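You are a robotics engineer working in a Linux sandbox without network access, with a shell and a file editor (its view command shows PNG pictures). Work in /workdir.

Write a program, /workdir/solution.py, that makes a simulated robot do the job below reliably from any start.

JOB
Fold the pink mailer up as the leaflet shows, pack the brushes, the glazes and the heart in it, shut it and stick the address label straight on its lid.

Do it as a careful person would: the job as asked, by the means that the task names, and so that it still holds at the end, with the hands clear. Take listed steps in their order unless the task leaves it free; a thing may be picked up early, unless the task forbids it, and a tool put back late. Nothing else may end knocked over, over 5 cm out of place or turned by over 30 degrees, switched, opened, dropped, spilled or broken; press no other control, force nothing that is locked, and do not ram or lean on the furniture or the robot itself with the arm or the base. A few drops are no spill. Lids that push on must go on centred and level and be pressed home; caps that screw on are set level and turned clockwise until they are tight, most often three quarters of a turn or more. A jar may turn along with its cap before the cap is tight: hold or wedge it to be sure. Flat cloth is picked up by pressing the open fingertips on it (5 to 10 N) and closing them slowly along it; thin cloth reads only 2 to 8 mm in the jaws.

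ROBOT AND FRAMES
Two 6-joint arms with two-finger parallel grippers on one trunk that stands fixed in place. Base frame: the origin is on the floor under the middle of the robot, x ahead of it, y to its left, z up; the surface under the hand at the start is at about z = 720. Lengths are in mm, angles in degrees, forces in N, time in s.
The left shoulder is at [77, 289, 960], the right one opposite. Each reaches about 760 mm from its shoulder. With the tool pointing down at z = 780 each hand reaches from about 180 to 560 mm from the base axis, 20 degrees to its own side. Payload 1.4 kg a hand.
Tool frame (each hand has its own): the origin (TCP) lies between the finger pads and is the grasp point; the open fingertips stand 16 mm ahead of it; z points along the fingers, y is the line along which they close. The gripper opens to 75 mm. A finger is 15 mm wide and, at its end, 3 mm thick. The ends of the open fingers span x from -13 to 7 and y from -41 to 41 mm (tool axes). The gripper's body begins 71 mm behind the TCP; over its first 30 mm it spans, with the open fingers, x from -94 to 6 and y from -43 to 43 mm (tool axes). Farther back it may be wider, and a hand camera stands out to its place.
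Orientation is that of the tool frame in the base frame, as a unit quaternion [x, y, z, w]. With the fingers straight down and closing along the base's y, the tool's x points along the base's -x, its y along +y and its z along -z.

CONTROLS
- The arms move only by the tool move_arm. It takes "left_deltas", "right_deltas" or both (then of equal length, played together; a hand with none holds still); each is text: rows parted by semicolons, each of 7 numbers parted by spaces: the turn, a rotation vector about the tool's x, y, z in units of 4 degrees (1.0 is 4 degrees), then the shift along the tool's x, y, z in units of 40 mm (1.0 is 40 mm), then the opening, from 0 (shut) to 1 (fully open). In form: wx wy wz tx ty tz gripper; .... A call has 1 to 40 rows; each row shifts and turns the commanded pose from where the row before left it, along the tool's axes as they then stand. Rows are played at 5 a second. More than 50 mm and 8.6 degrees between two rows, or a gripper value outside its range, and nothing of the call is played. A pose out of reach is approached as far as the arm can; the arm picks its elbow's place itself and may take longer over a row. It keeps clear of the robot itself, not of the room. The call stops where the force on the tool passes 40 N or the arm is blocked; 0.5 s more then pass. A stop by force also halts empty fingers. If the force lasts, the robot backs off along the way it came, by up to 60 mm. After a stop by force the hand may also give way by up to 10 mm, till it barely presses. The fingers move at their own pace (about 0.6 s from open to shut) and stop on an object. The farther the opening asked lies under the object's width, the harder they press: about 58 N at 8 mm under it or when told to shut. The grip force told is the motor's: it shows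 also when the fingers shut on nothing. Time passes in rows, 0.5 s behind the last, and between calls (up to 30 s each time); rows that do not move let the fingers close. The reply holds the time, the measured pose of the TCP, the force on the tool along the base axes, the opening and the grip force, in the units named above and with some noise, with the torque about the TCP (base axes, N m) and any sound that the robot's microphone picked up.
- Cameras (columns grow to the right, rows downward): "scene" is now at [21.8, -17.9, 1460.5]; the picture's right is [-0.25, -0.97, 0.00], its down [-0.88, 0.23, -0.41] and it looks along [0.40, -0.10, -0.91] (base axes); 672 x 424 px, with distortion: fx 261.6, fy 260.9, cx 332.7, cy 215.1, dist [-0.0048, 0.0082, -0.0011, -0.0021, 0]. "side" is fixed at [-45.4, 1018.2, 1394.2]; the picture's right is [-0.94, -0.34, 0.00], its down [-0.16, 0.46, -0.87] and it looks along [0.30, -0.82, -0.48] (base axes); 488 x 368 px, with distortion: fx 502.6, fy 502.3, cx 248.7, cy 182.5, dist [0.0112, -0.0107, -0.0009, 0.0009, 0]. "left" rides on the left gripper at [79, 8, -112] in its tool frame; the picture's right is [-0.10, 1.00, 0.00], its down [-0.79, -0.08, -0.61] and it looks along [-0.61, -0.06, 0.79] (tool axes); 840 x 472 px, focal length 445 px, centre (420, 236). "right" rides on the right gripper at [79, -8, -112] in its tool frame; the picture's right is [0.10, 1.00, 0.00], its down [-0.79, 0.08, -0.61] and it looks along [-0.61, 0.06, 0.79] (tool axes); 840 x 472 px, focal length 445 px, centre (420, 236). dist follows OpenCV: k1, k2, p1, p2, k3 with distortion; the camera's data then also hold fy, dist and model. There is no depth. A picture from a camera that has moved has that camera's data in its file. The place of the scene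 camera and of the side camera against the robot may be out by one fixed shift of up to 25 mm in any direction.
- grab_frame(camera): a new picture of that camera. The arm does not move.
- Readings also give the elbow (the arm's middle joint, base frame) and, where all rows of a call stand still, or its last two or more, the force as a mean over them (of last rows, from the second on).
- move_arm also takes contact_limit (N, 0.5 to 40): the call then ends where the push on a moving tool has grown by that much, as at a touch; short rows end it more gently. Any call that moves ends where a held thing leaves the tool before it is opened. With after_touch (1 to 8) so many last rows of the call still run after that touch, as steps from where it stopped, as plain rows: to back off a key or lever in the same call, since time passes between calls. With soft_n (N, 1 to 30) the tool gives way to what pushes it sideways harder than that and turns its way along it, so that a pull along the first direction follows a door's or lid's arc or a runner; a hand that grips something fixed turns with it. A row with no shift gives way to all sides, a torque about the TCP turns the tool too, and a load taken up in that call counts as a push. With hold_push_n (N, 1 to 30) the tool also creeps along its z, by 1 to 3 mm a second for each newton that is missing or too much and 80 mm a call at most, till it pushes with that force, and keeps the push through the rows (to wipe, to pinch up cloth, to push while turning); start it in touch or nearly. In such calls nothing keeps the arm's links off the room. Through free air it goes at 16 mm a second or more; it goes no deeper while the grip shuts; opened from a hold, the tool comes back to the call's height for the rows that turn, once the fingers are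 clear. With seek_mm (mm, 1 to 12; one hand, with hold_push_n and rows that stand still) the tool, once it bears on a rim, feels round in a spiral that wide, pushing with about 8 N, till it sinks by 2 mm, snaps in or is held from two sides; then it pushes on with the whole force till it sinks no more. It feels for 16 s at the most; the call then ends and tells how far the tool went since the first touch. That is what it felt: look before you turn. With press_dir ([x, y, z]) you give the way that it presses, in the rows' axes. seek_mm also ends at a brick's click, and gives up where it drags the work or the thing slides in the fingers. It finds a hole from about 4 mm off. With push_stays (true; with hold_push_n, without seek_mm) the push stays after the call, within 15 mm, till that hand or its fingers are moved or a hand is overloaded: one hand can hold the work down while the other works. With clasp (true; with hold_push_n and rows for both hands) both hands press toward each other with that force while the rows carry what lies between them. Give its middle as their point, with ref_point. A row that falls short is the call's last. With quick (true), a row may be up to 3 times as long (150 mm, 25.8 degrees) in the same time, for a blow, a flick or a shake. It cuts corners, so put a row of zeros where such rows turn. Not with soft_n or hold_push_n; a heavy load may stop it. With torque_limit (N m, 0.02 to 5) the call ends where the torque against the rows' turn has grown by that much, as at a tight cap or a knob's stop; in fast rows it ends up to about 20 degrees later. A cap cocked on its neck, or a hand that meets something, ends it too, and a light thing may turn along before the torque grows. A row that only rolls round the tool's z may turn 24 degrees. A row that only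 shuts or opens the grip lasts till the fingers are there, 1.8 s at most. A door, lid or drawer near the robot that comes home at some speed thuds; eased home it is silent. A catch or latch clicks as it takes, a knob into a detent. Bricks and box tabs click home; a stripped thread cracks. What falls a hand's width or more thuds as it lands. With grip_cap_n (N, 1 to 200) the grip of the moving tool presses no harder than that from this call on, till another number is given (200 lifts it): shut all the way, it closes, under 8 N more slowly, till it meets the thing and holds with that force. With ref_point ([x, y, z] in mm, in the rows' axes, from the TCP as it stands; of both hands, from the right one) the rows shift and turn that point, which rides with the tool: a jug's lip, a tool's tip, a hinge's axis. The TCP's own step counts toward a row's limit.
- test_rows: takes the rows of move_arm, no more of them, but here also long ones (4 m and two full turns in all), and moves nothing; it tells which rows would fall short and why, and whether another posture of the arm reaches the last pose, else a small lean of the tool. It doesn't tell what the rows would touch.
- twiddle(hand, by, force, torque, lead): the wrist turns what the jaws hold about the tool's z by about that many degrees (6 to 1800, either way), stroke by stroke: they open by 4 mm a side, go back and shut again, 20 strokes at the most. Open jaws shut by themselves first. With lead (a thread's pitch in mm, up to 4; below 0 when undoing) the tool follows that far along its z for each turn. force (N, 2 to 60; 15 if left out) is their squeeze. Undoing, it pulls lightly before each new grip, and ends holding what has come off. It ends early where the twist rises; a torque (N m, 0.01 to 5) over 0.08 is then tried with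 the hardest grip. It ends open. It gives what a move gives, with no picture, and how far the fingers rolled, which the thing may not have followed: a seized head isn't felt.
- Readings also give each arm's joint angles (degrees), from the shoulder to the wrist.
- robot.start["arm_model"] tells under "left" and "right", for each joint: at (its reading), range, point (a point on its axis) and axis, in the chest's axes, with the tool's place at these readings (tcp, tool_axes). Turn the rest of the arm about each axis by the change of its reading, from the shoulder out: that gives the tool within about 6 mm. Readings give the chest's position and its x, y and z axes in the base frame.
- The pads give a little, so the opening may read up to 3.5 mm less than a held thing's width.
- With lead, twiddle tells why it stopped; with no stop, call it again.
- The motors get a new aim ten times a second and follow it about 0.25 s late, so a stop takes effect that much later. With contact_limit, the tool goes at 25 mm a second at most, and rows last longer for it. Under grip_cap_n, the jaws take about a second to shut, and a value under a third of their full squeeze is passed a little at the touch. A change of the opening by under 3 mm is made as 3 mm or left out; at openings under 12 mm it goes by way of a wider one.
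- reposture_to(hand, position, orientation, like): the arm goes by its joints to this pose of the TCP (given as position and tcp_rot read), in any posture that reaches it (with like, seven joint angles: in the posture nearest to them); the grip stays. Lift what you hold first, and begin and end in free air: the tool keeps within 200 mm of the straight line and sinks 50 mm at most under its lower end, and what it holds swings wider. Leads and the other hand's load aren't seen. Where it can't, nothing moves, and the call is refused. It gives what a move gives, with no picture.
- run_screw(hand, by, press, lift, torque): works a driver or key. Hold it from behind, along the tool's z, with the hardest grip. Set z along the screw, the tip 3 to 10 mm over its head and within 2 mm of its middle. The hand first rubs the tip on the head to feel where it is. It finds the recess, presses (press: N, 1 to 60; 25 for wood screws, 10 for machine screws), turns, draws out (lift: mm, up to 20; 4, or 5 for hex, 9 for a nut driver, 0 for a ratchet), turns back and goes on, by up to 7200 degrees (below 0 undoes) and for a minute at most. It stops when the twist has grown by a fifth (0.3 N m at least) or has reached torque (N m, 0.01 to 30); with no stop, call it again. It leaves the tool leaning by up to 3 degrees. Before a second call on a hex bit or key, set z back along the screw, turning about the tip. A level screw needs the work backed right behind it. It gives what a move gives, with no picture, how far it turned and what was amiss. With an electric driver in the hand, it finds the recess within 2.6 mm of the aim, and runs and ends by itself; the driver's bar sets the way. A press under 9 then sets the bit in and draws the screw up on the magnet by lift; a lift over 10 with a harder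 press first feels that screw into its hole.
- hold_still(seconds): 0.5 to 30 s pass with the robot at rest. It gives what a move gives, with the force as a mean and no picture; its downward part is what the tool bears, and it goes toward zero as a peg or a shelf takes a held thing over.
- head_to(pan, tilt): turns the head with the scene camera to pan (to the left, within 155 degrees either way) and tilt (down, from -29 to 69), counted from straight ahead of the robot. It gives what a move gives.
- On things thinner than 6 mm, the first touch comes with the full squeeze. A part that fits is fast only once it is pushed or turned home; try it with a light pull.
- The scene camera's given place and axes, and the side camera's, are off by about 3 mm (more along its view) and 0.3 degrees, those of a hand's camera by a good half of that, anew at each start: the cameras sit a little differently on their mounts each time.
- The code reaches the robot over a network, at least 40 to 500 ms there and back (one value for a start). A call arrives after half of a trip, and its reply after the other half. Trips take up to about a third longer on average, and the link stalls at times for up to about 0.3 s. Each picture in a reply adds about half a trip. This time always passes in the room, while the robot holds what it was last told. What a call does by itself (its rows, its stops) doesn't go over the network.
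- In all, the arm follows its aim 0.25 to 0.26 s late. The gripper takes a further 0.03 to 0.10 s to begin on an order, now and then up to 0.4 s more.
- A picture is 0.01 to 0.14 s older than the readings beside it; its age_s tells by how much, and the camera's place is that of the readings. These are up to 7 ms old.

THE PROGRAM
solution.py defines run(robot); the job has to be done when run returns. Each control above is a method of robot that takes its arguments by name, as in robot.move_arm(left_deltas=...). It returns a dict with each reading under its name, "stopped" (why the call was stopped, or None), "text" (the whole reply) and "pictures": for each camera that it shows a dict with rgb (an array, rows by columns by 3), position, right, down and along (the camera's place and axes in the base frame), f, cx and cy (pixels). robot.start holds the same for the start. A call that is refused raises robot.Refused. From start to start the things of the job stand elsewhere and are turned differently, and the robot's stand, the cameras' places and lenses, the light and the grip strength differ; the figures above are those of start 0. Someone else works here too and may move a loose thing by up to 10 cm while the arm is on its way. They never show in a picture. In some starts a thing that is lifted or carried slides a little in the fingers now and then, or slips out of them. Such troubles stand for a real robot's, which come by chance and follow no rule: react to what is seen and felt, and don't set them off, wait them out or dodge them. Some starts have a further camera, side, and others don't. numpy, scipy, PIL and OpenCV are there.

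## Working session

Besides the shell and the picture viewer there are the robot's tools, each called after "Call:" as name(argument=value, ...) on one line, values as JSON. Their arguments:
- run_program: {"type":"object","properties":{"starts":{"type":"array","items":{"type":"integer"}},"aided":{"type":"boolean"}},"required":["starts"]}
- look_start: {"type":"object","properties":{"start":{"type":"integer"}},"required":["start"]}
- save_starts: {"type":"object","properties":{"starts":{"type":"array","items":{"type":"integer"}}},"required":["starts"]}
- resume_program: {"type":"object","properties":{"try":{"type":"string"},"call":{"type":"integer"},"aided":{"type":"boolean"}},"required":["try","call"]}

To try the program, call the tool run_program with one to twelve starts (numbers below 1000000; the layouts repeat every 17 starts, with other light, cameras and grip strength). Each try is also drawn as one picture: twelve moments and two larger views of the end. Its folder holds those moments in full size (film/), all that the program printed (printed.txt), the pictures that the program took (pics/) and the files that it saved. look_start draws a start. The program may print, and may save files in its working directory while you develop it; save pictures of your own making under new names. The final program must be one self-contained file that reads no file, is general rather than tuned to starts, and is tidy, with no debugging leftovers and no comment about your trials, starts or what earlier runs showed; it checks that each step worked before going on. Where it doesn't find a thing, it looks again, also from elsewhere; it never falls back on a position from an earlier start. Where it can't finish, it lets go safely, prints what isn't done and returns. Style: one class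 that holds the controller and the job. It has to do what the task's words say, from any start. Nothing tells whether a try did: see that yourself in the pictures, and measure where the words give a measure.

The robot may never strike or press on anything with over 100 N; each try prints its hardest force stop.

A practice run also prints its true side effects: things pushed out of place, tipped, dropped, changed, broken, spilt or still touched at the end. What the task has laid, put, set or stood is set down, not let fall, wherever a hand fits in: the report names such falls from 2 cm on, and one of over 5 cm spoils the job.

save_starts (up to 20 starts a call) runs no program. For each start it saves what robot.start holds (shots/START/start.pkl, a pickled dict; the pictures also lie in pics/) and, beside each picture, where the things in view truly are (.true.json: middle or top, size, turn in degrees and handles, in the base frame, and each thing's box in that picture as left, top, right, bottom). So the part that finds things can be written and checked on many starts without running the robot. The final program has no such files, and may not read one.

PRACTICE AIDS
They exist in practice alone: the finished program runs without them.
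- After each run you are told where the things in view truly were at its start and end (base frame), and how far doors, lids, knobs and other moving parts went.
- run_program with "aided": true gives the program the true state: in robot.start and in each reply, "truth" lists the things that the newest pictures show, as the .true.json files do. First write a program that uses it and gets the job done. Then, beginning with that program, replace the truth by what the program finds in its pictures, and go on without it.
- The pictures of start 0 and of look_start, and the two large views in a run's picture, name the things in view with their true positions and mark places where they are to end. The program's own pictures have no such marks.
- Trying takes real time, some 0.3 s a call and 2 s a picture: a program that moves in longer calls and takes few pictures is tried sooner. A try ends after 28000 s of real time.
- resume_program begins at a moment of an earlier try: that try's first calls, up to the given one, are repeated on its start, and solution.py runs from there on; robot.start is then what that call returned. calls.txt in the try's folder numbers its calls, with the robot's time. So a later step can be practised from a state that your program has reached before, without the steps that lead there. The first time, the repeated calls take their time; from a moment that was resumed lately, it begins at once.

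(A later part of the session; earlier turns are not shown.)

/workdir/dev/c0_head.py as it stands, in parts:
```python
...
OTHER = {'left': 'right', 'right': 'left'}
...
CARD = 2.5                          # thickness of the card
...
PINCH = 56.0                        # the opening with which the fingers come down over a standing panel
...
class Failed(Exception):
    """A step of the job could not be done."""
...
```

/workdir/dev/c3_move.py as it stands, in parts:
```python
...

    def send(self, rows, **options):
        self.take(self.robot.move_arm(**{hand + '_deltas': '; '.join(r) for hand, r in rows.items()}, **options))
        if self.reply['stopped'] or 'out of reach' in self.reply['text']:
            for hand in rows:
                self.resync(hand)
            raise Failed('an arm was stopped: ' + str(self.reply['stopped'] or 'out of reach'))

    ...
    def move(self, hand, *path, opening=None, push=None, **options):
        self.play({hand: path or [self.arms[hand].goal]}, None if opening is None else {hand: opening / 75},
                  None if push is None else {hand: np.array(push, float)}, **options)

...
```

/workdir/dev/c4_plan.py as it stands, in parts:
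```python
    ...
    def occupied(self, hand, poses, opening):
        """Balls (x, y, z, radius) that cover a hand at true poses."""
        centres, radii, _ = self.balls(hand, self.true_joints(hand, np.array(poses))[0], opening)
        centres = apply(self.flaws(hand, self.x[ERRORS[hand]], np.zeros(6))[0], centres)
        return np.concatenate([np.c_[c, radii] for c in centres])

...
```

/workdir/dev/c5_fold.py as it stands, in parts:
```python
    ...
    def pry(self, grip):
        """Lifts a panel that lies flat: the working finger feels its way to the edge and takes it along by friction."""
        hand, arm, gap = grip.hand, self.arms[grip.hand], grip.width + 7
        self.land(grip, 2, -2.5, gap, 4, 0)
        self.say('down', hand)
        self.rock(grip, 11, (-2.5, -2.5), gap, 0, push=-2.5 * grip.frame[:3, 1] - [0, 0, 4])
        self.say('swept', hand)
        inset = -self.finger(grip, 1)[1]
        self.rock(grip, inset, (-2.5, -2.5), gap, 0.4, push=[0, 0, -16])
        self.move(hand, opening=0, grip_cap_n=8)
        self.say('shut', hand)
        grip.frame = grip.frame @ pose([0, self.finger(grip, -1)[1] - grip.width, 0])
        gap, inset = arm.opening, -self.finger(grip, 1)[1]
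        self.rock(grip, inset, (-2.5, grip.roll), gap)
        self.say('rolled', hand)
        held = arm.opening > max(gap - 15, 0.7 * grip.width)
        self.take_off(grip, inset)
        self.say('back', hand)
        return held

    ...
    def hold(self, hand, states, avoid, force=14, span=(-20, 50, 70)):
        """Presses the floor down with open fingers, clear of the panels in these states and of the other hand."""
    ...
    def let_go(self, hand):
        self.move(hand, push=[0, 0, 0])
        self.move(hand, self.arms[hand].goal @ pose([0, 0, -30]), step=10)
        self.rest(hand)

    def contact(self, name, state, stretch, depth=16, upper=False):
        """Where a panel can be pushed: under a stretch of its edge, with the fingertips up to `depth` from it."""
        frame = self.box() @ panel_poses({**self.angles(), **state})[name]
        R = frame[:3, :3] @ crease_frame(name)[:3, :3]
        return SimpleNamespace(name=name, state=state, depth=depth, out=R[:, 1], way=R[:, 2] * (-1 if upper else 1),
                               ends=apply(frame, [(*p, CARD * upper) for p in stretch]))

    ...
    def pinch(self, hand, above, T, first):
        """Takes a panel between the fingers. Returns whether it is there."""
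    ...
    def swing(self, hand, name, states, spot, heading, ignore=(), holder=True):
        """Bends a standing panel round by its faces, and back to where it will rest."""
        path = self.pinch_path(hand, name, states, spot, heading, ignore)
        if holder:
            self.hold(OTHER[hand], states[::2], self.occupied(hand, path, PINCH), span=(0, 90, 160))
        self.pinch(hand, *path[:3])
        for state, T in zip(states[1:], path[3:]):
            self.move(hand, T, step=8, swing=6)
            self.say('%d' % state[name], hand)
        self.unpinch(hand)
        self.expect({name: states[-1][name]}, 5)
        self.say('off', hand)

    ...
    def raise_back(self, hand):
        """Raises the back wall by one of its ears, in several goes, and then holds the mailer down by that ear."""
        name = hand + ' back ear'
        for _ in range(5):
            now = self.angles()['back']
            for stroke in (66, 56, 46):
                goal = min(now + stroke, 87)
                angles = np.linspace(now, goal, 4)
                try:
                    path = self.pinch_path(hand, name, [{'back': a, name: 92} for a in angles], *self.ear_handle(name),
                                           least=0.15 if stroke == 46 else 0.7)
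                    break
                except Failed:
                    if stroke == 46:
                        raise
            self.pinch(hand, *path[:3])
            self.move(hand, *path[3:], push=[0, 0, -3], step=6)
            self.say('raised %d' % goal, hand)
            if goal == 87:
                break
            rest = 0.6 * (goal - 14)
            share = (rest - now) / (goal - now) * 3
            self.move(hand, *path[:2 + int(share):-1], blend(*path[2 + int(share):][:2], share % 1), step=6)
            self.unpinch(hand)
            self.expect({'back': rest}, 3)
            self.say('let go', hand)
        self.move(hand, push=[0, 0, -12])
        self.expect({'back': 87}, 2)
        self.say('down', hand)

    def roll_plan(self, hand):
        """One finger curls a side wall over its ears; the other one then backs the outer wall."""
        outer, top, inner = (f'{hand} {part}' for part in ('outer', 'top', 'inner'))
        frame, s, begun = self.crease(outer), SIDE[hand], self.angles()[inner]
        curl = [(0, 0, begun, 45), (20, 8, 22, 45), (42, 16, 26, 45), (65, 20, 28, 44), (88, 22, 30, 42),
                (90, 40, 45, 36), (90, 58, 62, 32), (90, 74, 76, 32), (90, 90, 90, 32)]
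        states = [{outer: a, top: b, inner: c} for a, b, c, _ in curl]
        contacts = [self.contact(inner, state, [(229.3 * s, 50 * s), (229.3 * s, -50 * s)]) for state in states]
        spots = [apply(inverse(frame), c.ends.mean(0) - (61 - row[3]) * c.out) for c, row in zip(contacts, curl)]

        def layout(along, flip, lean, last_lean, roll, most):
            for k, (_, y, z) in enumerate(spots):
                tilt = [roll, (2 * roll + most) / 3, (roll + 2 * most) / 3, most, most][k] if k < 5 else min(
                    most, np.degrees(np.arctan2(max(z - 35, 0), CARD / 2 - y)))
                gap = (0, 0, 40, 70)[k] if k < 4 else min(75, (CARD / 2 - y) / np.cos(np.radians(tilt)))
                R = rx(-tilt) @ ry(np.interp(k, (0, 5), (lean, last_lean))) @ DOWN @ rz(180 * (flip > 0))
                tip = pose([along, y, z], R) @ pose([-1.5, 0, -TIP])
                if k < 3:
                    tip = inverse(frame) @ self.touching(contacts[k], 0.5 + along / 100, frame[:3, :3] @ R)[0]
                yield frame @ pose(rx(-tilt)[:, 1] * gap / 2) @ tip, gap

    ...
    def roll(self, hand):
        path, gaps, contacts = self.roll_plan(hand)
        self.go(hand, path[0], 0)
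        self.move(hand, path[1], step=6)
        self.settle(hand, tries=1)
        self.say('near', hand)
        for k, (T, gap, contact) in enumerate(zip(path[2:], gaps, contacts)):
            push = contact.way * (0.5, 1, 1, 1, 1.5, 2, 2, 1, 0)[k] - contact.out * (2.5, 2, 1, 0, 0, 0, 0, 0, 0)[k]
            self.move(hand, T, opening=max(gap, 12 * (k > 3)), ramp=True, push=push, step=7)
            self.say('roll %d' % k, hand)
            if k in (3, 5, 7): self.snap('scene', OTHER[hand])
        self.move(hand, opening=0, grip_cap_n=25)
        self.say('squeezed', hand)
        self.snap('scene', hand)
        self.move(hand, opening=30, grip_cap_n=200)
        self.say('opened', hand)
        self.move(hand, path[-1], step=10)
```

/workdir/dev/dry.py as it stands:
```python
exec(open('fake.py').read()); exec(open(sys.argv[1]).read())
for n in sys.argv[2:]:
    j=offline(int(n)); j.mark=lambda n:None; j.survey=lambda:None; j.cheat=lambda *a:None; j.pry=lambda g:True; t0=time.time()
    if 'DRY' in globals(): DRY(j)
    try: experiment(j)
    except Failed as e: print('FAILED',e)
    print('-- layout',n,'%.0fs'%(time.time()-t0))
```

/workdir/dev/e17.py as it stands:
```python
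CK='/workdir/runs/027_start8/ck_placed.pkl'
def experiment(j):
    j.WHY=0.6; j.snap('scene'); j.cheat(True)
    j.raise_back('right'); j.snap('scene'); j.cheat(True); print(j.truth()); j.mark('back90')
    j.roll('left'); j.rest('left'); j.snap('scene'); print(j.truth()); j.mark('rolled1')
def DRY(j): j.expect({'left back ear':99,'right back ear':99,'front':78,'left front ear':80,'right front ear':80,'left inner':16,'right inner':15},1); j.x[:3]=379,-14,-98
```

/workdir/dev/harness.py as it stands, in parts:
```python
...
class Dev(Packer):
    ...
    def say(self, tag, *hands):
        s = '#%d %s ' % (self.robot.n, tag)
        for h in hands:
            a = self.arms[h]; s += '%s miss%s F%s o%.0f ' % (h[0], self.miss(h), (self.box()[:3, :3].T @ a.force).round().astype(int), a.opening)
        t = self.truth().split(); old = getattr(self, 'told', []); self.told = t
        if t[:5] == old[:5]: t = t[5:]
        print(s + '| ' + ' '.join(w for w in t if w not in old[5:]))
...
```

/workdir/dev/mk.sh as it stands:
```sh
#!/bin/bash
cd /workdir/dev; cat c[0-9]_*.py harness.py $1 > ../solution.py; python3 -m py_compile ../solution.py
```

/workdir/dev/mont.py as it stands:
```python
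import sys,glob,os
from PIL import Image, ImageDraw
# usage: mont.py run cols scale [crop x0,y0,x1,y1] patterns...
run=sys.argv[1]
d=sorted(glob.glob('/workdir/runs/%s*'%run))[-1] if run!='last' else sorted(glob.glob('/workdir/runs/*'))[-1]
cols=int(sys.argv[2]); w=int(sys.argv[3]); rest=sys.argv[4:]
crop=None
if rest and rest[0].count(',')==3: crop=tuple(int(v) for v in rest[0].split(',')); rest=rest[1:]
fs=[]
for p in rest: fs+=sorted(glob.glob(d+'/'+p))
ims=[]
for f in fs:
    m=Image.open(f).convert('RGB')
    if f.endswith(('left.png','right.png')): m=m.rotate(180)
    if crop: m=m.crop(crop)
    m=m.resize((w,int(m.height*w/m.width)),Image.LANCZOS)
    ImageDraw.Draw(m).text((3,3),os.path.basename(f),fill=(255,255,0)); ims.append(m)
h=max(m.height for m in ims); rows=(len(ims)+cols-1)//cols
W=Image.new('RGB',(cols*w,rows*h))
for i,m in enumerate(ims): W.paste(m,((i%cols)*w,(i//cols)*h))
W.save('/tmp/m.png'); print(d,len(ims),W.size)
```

```bash
cd /workdir/dev; python3 - <<'EOF'
s=open('c3_move.py').read()
s=s.replace("""    def send(self, rows, **options):""","""    def send(self, rows, firm=True, **options):""")
s=s.replace("""            raise Failed('an arm was stopped: ' + str(self.reply['stopped'] or 'out of reach'))""",
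"""            if firm:
                raise Failed('an arm was stopped: ' + str(self.reply['stopped'] or 'out of reach'))""")
open('c3_move.py','w').write(s)
s=open('c5_fold.py').read()
s=s.replace("""        name = hand + ' back ear'
        for _ in range(5):""","""        name = hand + ' back ear'
        for go in range(5):""")
s=s.replace("""            self.pinch(hand, *path[:3])
            self.move(hand, *path[3:], push=[0, 0, -3], step=6)""","""            if go == 0:
                self.hold(OTHER[hand], [{}, {'back': 45}, {'back': 90}], self.occupied(hand, path, PINCH), 10, (110, 150, 165))
            self.pinch(hand, *path[:3])
            self.move(hand, *path[3:], push=[0, 0, -2], step=6)""")
s=s.replace("""        self.say('down', hand)

    def roll_plan""","""        self.say('down', hand)
        self.let_go(OTHER[hand])

    def roll_plan""")
s=s.replace("""(65, 20, 28, 44), (88, 22, 30, 42),
                (90, 40, 45, 36), (90, 58, 62, 32), (90, 74, 76, 32), (90, 90, 90, 32)]""","""(65, 16, 32, 44), (84, 18, 38, 42),
                (84, 32, 58, 36), (84, 48, 78, 32), (86, 62, 94, 32), (90, 80, 100, 32)]""")
s=s.replace("""                tilt = [roll,""","""                wall = CARD / 2 + 38 / np.tan(np.radians(max(curl[k][0], 1)))
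                tilt = [roll,""").replace("max(z - 35, 0), CARD / 2 - y)))","max(z - 35, 0), wall - y)))").replace("min(75, (CARD / 2 - y) / np","min(75, (wall - y) / np")
s=s.replace("(0.5, 1, 1, 1, 1.5, 2, 2, 1, 0)[k] - contact.out * (2.5, 2, 1, 0, 0, 0, 0, 0, 0)[k]","(0.5, 1, 1, 0.5, 0.3, 1, 1.5, 1, 0)[k] - contact.out * (2, 1, 0, 0, 0, 0, 0, 0, 0)[k]")
s=s.replace("ramp=True, push=push, step=7)","ramp=True, push=push, step=7, firm=False)").replace("self.move(hand, opening=0, grip_cap_n=25)","self.move(hand, opening=0, grip_cap_n=25, firm=False)")
open('c5_fold.py','w').write(s)
EOF
timeout 500 python3 dry.py e17.py 8; ./mk.sh e17.py
```

```text
pinch right right back ear [137.4  96.9 191.5   0.1  11.  -12.3] room 1.03
hold left [-154.7   -1.8  -31.5   28. ] room 1.15
pinch right right back ear [136.2  99.3 222.4   0.1   8.3  -8.3] room 1.09
box[375, -1, 721] y-76 t0 
roll left [  0.6  -0.1  -0.4 -29.5  33.8  58.1] room 1.03
box[375, -1, 721] y-76 t0 
-- layout 8 9s
```

Call:
resume_program(try="027_start8", call=212, aided=true)

```text
start 8: the program ran to its end; ended at 563 s after 49 calls; force stops 0; side effects: kit box right back ear is still touched; picture: runs/029_start8/film.png
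truly, at the start (base frame, mm): pink mailer middle [375.0, -1.0, 721.0], turned -76.0 degrees; brushes middle [533.0, 399.0, 738.0], turned -58.0 degrees; pink mailer inside top [379.0, 0.0, 723.0], turned -76.0 degrees; glazes middle [471.0, 357.0, 739.0], turned -53.0 degrees; heart middle [419.0, 298.0, 738.0], turned -62.0 degrees; address label middle [413.0, -312.0, 795.0], turned -116.0 degrees; label feeder middle [453.0, -332.0, 757.0], turned -116.0 degrees; pink mailer left inner wall middle [326.0, 192.0, 721.0], turned to 0.0 degrees (shut 90.0, open 0.0); pink mailer left wall top middle [334.0, 159.0, 721.0], turned to -0.0 degrees (shut 90.0, open 0.0); pink mailer left outer wall middle [343.0, 125.0, 721.0], turned to -0.0 degrees (shut 90.0, open 0.0); pink mailer left back ear middle [432.0, 139.0, 721.0], turned to 0.0 degrees (shut 90.0, open 0.0); pink mailer left front ear middle [259.0, 94.0, 721.0], turned to -0.0 degrees (shut 90.0, open 0.0); goods board middle [471.0, 357.0, 725.0], turned -56.0 degrees; pink mailer right inner wall middle [425.0, -194.0, 721.0], turned to 0.0 degrees (shut 90.0, open 0.0); pink mailer right front ear middle [319.0, -140.0, 721.0], turned to -0.0 degrees (shut 90.0, open 0.0); pink mailer left lid wing middle [523.0, 151.0, 721.0], turned to 0.0 degrees (shut 90.0, open 0.0)
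truly, at the end (base frame, mm): pink mailer middle [375.0, -16.0, 722.0], turned -97.0 degrees; brushes middle [533.0, 399.0, 738.0], turned -58.0 degrees; pink mailer inside top [379.0, -17.0, 723.0], turned -97.0 degrees; glazes middle [471.0, 357.0, 739.0], turned -53.0 degrees; heart middle [419.0, 298.0, 738.0], turned -62.0 degrees; address label middle [413.0, -312.0, 795.0], turned -116.0 degrees; pink mailer right back ear middle [401.0, -113.0, 755.0], turned to 93.7 degrees (shut 90.0, open 0.0); pink mailer right front ear middle [325.0, -110.0, 756.0], turned to 80.8 degrees (shut 90.0, open 0.0); pink mailer right outer wall middle [361.0, -145.0, 722.0], turned to 0.3 degrees (shut 90.0, open 0.0); pink mailer right wall top middle [357.0, -180.0, 722.0], turned to -0.6 degrees (shut 90.0, open 0.0); pink mailer right lid wing middle [436.0, -135.0, 842.0], turned to 0.8 degrees (shut 90.0, open 0.0); pink mailer back wall middle [438.0, -24.0, 753.0], turned to 82.8 degrees (shut 90.0, open 0.0); pink mailer right inner wall middle [353.0, -213.0, 730.0], turned to 15.2 degrees (shut 90.0, open 0.0); pink mailer front wall middle [311.0, -9.0, 752.0], turned to 79.1 degrees (shut 90.0, open 0.0); pink mailer lid middle [449.0, -25.0, 841.0], turned to -0.1 degrees (shut 90.0, open 0.0); pink mailer left back ear middle [423.0, 74.0, 755.0], turned to 90.0 degrees (shut 90.0, open 0.0)
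truly, parts that move: pink mailer left inner wall turns from 90 (shut) to 0 (open) degrees: 0 at the start, 0 to 125.2 on the way, 81.5 at the end; pink mailer left wall top turns from 90 (shut) to 0 (open) degrees: -0 at the start, -0.6 to 38.5 on the way, 19.7 at the end; pink mailer left outer wall turns from 90 (shut) to 0 (open) degrees: -0 at the start, -0 to 91.4 on the way, 62.1 at the end; pink mailer left back ear turns from 90 (shut) to 0 (open) degrees: 0 at the start, 0 to 99.9 on the way, 90 at the end; pink mailer left front ear turns from 90 (shut) to 0 (open) degrees: -0 at the start, -0 to 95.3 on the way, 82 at the end; pink mailer right inner wall turns from 90 (shut) to 0 (open) degrees: 0 at the start, 0 to 15.2 on the way, 15.2 at the end; pink mailer right front ear turns from 90 (shut) to 0 (open) degrees: -0 at the start, -0 to 80.9 on the way, 80.8 at the end; pink mailer left lid wing turns from 90 (shut) to 0 (open) degrees: 0 at the start, 0 to 0.7 on the way, 0.7 at the end
pinch right right back ear [137.4  92.6 185.6   0.2   2.6 -13.1] room 0.86
hold left [-149.6  -11.6  -96.5   22.9] room 1.53
#216 held l miss[-4.7 -3.6 -0.2] F[-1 -1 13] o60 | 
#221 pinched r miss[ 0.5  0.6 -1.1] F[-1  1  1] o2 | rbe91
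#222 raised 66 r miss[1.5 1.3 1.2] F[ 0 -1  5] o2 | box[379, -14, 721] y-98 t0 rbe92
#225 let go r miss[ 0.9 -0.1 -2.3] F[-1  2 -1] o24 | box[379, -14, 722] y-98 t0 B26
pinch right right back ear [135.4  97.9 222.7   0.3   2.1 -12.6] room 1.05
#230 pinched r miss[ 0.7  0.3 -1.4] F[-1  1  1] o2 | rbe91
#231 raised 87 r miss[1.7 2.  0.6] F[0 1 3] o2 | box[378, -14, 721] y-98 t0
#232 down r miss[ 2.8  0.4 -0.4] F[ 1 -1 12] o2 | box[378, -14, 722] y-98 t0
box[378, -14, 722] y-98 t0 F78 B82 lfe80 lbe98 rfe80 rbe91 li16 ri15
MARK back90 call 236
roll left [ -8.9  -0.1  -3.2 -21.2  33.6  58.6] room 1.05
#239 near l miss[-0.2 -3.  -2.3] F[ 1 -2  1] o0 | B82
#240 roll 0 l miss[ 0.1 -1.4  1.1] F[-4  1  1] o0 | box[378, -15, 722] y-98 t0
#241 roll 1 l miss[ 0.4 -3.3 -2.5] F[-1  2 -2] o0 | box[377, -15, 722] y-98 t0 rbe92 lo12 lt7 li31
#242 roll 2 l miss[-1.6 -3.3 -1.5] F[-2  1 -1] o40 | box[378, -15, 722] y-98 t0 lo37 lt10 li36
#243 roll 3 l miss[-1.8 -1.  -0.4] F[-2  1  0] o70 | lfe83 lo68 lt8 li32
#246 roll 4 l miss[-3.3 -1.1  1.6] F[-2  3  0] o62 | lfe94 lo91 lt7 li28
#247 roll 5 l miss[ 2.5 -0.8  8.1] F[-1  2  2] o54 | box[378, -15, 721] y-98 t0 lfe95 lbe99 lt19 li49
#250 roll 6 l miss[0.5 0.8 3.2] F[-1  0  1] o37 | lfe89 lbe96 lo89 lt16 li107
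#251 roll 7 l miss[3.9 2.8 6.5] F[-1 -2  5] o23 | lbe91 lo90 lt20 li124
#254 roll 8 l miss[4.3 3.1 9.6] F[ 0 -1  7] o15 | lbe90 lt36 li125
#255 squeezed l miss[4.6 3.  9.6] F[-1 -2  6] o15 | lt38 li123
#258 opened l miss[ 6.5  4.7 10.7] F[0 0 0] o30 | lo89 lt28 li116
box[375, -16, 722] y-97 t0 F79 B82 lfe82 lbe90 rfe80 rbe93 lo62 lt19 li81 ri15
MARK rolled1 call 261
```

```bash
cd /workdir/dev; ls ../runs/029_start8/pics | grep png | tail -12; tail -12 ../runs/029_start8/calls.txt | cut -c1-220; f=$(ls ../runs/029_start8/pics/*.png | tail -5 | xargs -n1 basename | sed 's/^/pics\//'); python3 mont.py 029 2 760 $f
```

```text
259_scene.png
260_scene.png
284_scene.png
292_scene.png
293_right.png
296_scene.png
297_right.png
300_scene.png
301_right.png
304_scene.png
305_left.png
309_scene.png
250 548.9 s move_arm
251 551.2 s move_arm
252 551.3 s grab_frame
253 551.5 s grab_frame
254 553.1 s move_arm
255 554.0 s move_arm
256 554.1 s grab_frame
257 554.2 s grab_frame
258 555.8 s move_arm
259 557.6 s move_arm
260 562.5 s move_arm
261 562.6 s grab_frame
/workdir/runs/029_start8 5 (1520, 1437)
```

View /tmp/m.png

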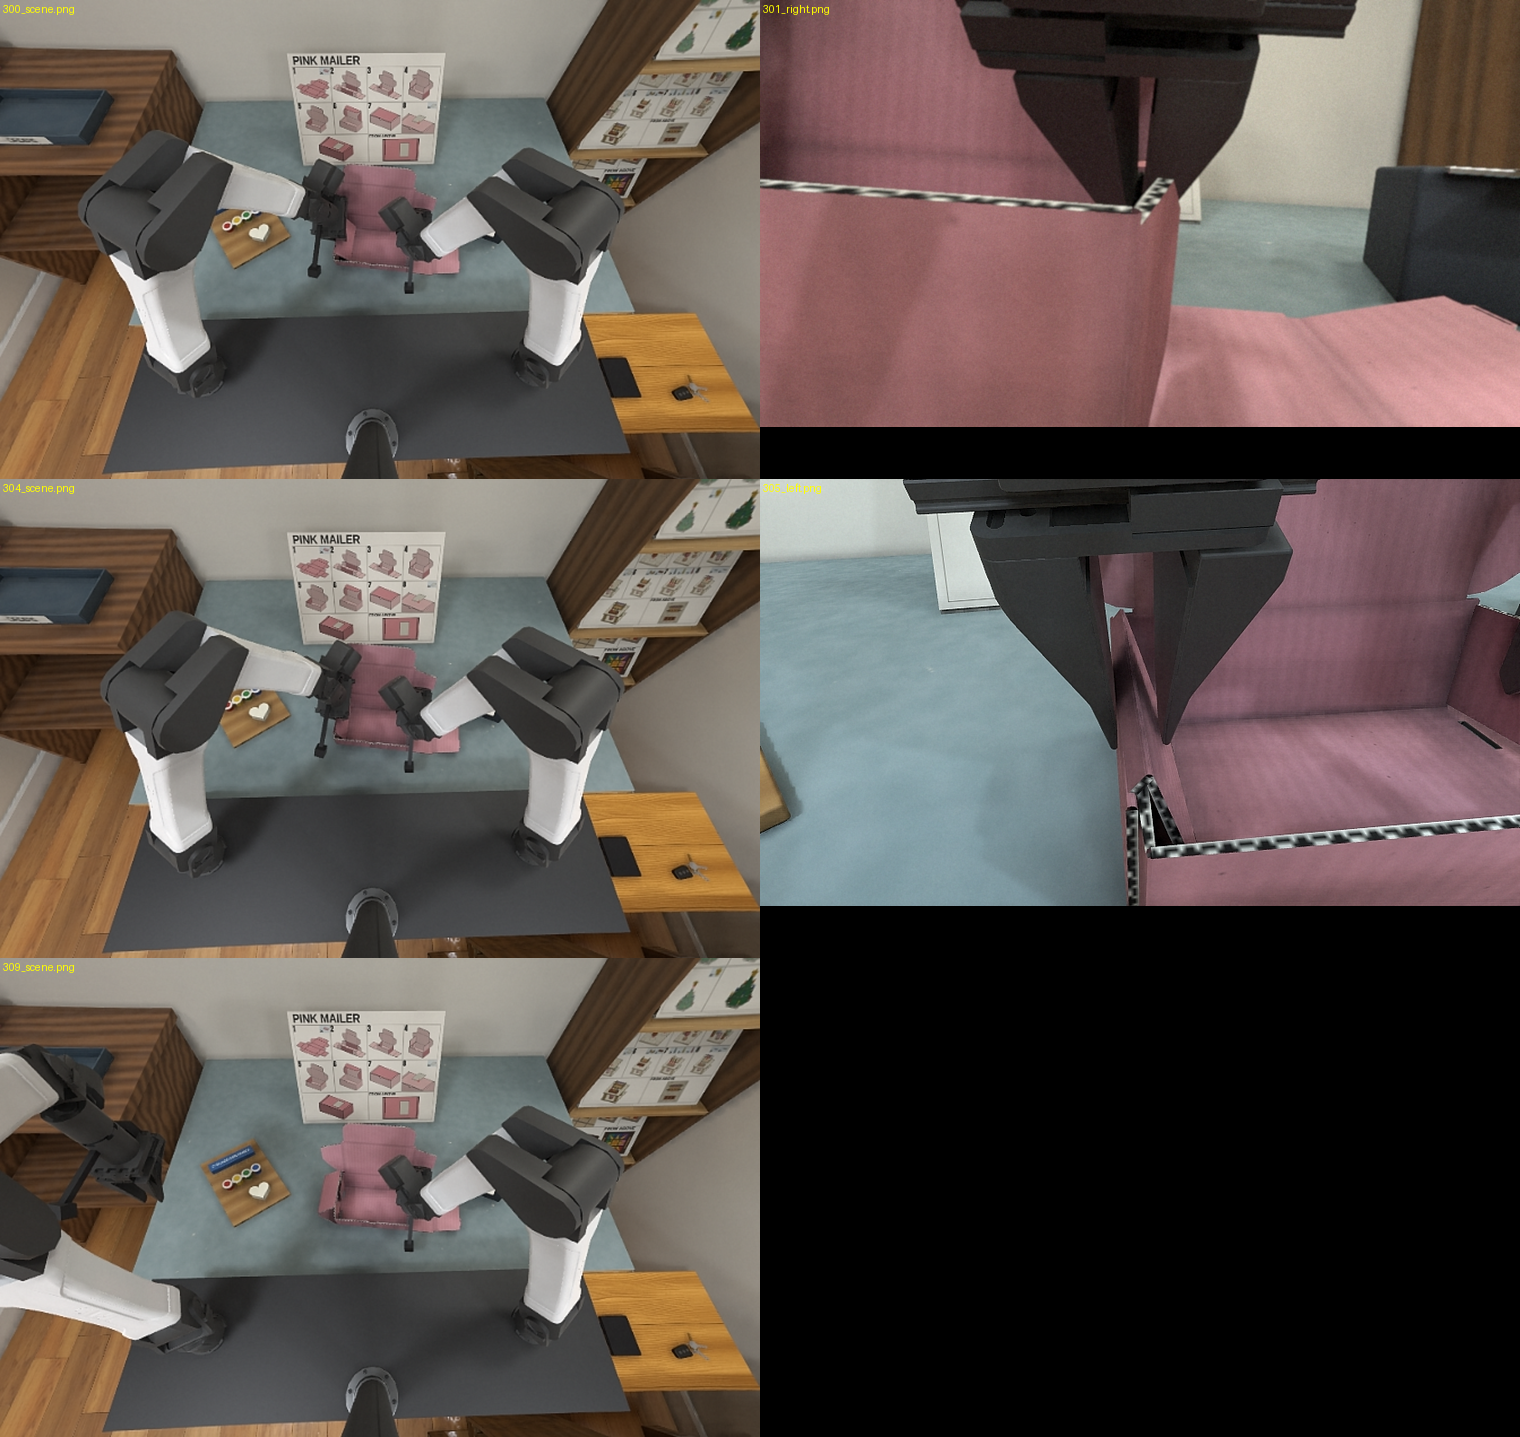

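```bash
cd /workdir && wc -l dev/*.py && cat dev/e17.py
```

```text
    53 dev/base.py
   249 dev/c0_head.py
   122 dev/c1_arm.py
   182 dev/c2_see.py
    89 dev/c3_move.py
   158 dev/c4_plan.py
   336 dev/c5_fold.py
     7 dev/dry.py
    16 dev/e1.py
    15 dev/e10.py
     7 dev/e11.py
    26 dev/e12.py
    11 dev/e13.py
    16 dev/e14.py
    12 dev/e15.py
     7 dev/e16.py
     6 dev/e17.py
    18 dev/e2.py
    18 dev/e3.py
    24 dev/e4.py
     8 dev/e5.py
    18 dev/e6.py
    23 dev/e7.py
    12 dev/e8.py
    40 dev/e9.py
    29 dev/fake.py
    88 dev/harness.py
    27 dev/lay.py
    21 dev/mont.py
    30 dev/p1.py
    40 dev/p2.py
    20 dev/rect.py
    28 dev/t1.py
    11 dev/t10.py
    20 dev/t11.py
    15 dev/t12.py
    10 dev/t13.py
     8 dev/t14.py
    16 dev/t15.py
    21 dev/t2.py
     9 dev/t20.py
     8 dev/t21.py
    61 dev/t3.py
    25 dev/t4.py
    35 dev/t5.py
    18 dev/t6.py
    55 dev/t7.py
    21 dev/t8.py
    30 dev/t9.py
  2119 total
CK='/workdir/runs/027_start8/ck_placed.pkl'
def experiment(j):
    j.WHY=0.6; j.snap('scene'); j.cheat(True)
    j.raise_back('right'); j.snap('scene'); j.cheat(True); print(j.truth()); j.mark('back90')
    j.roll('left'); j.rest('left'); j.snap('scene'); print(j.truth()); j.mark('rolled1')
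def DRY(j): j.expect({'left back ear':99,'right back ear':99,'front':78,'left front ear':80,'right front ear':80,'left inner':16,'right inner':15},1); j.x[:3]=379,-14,-98
```

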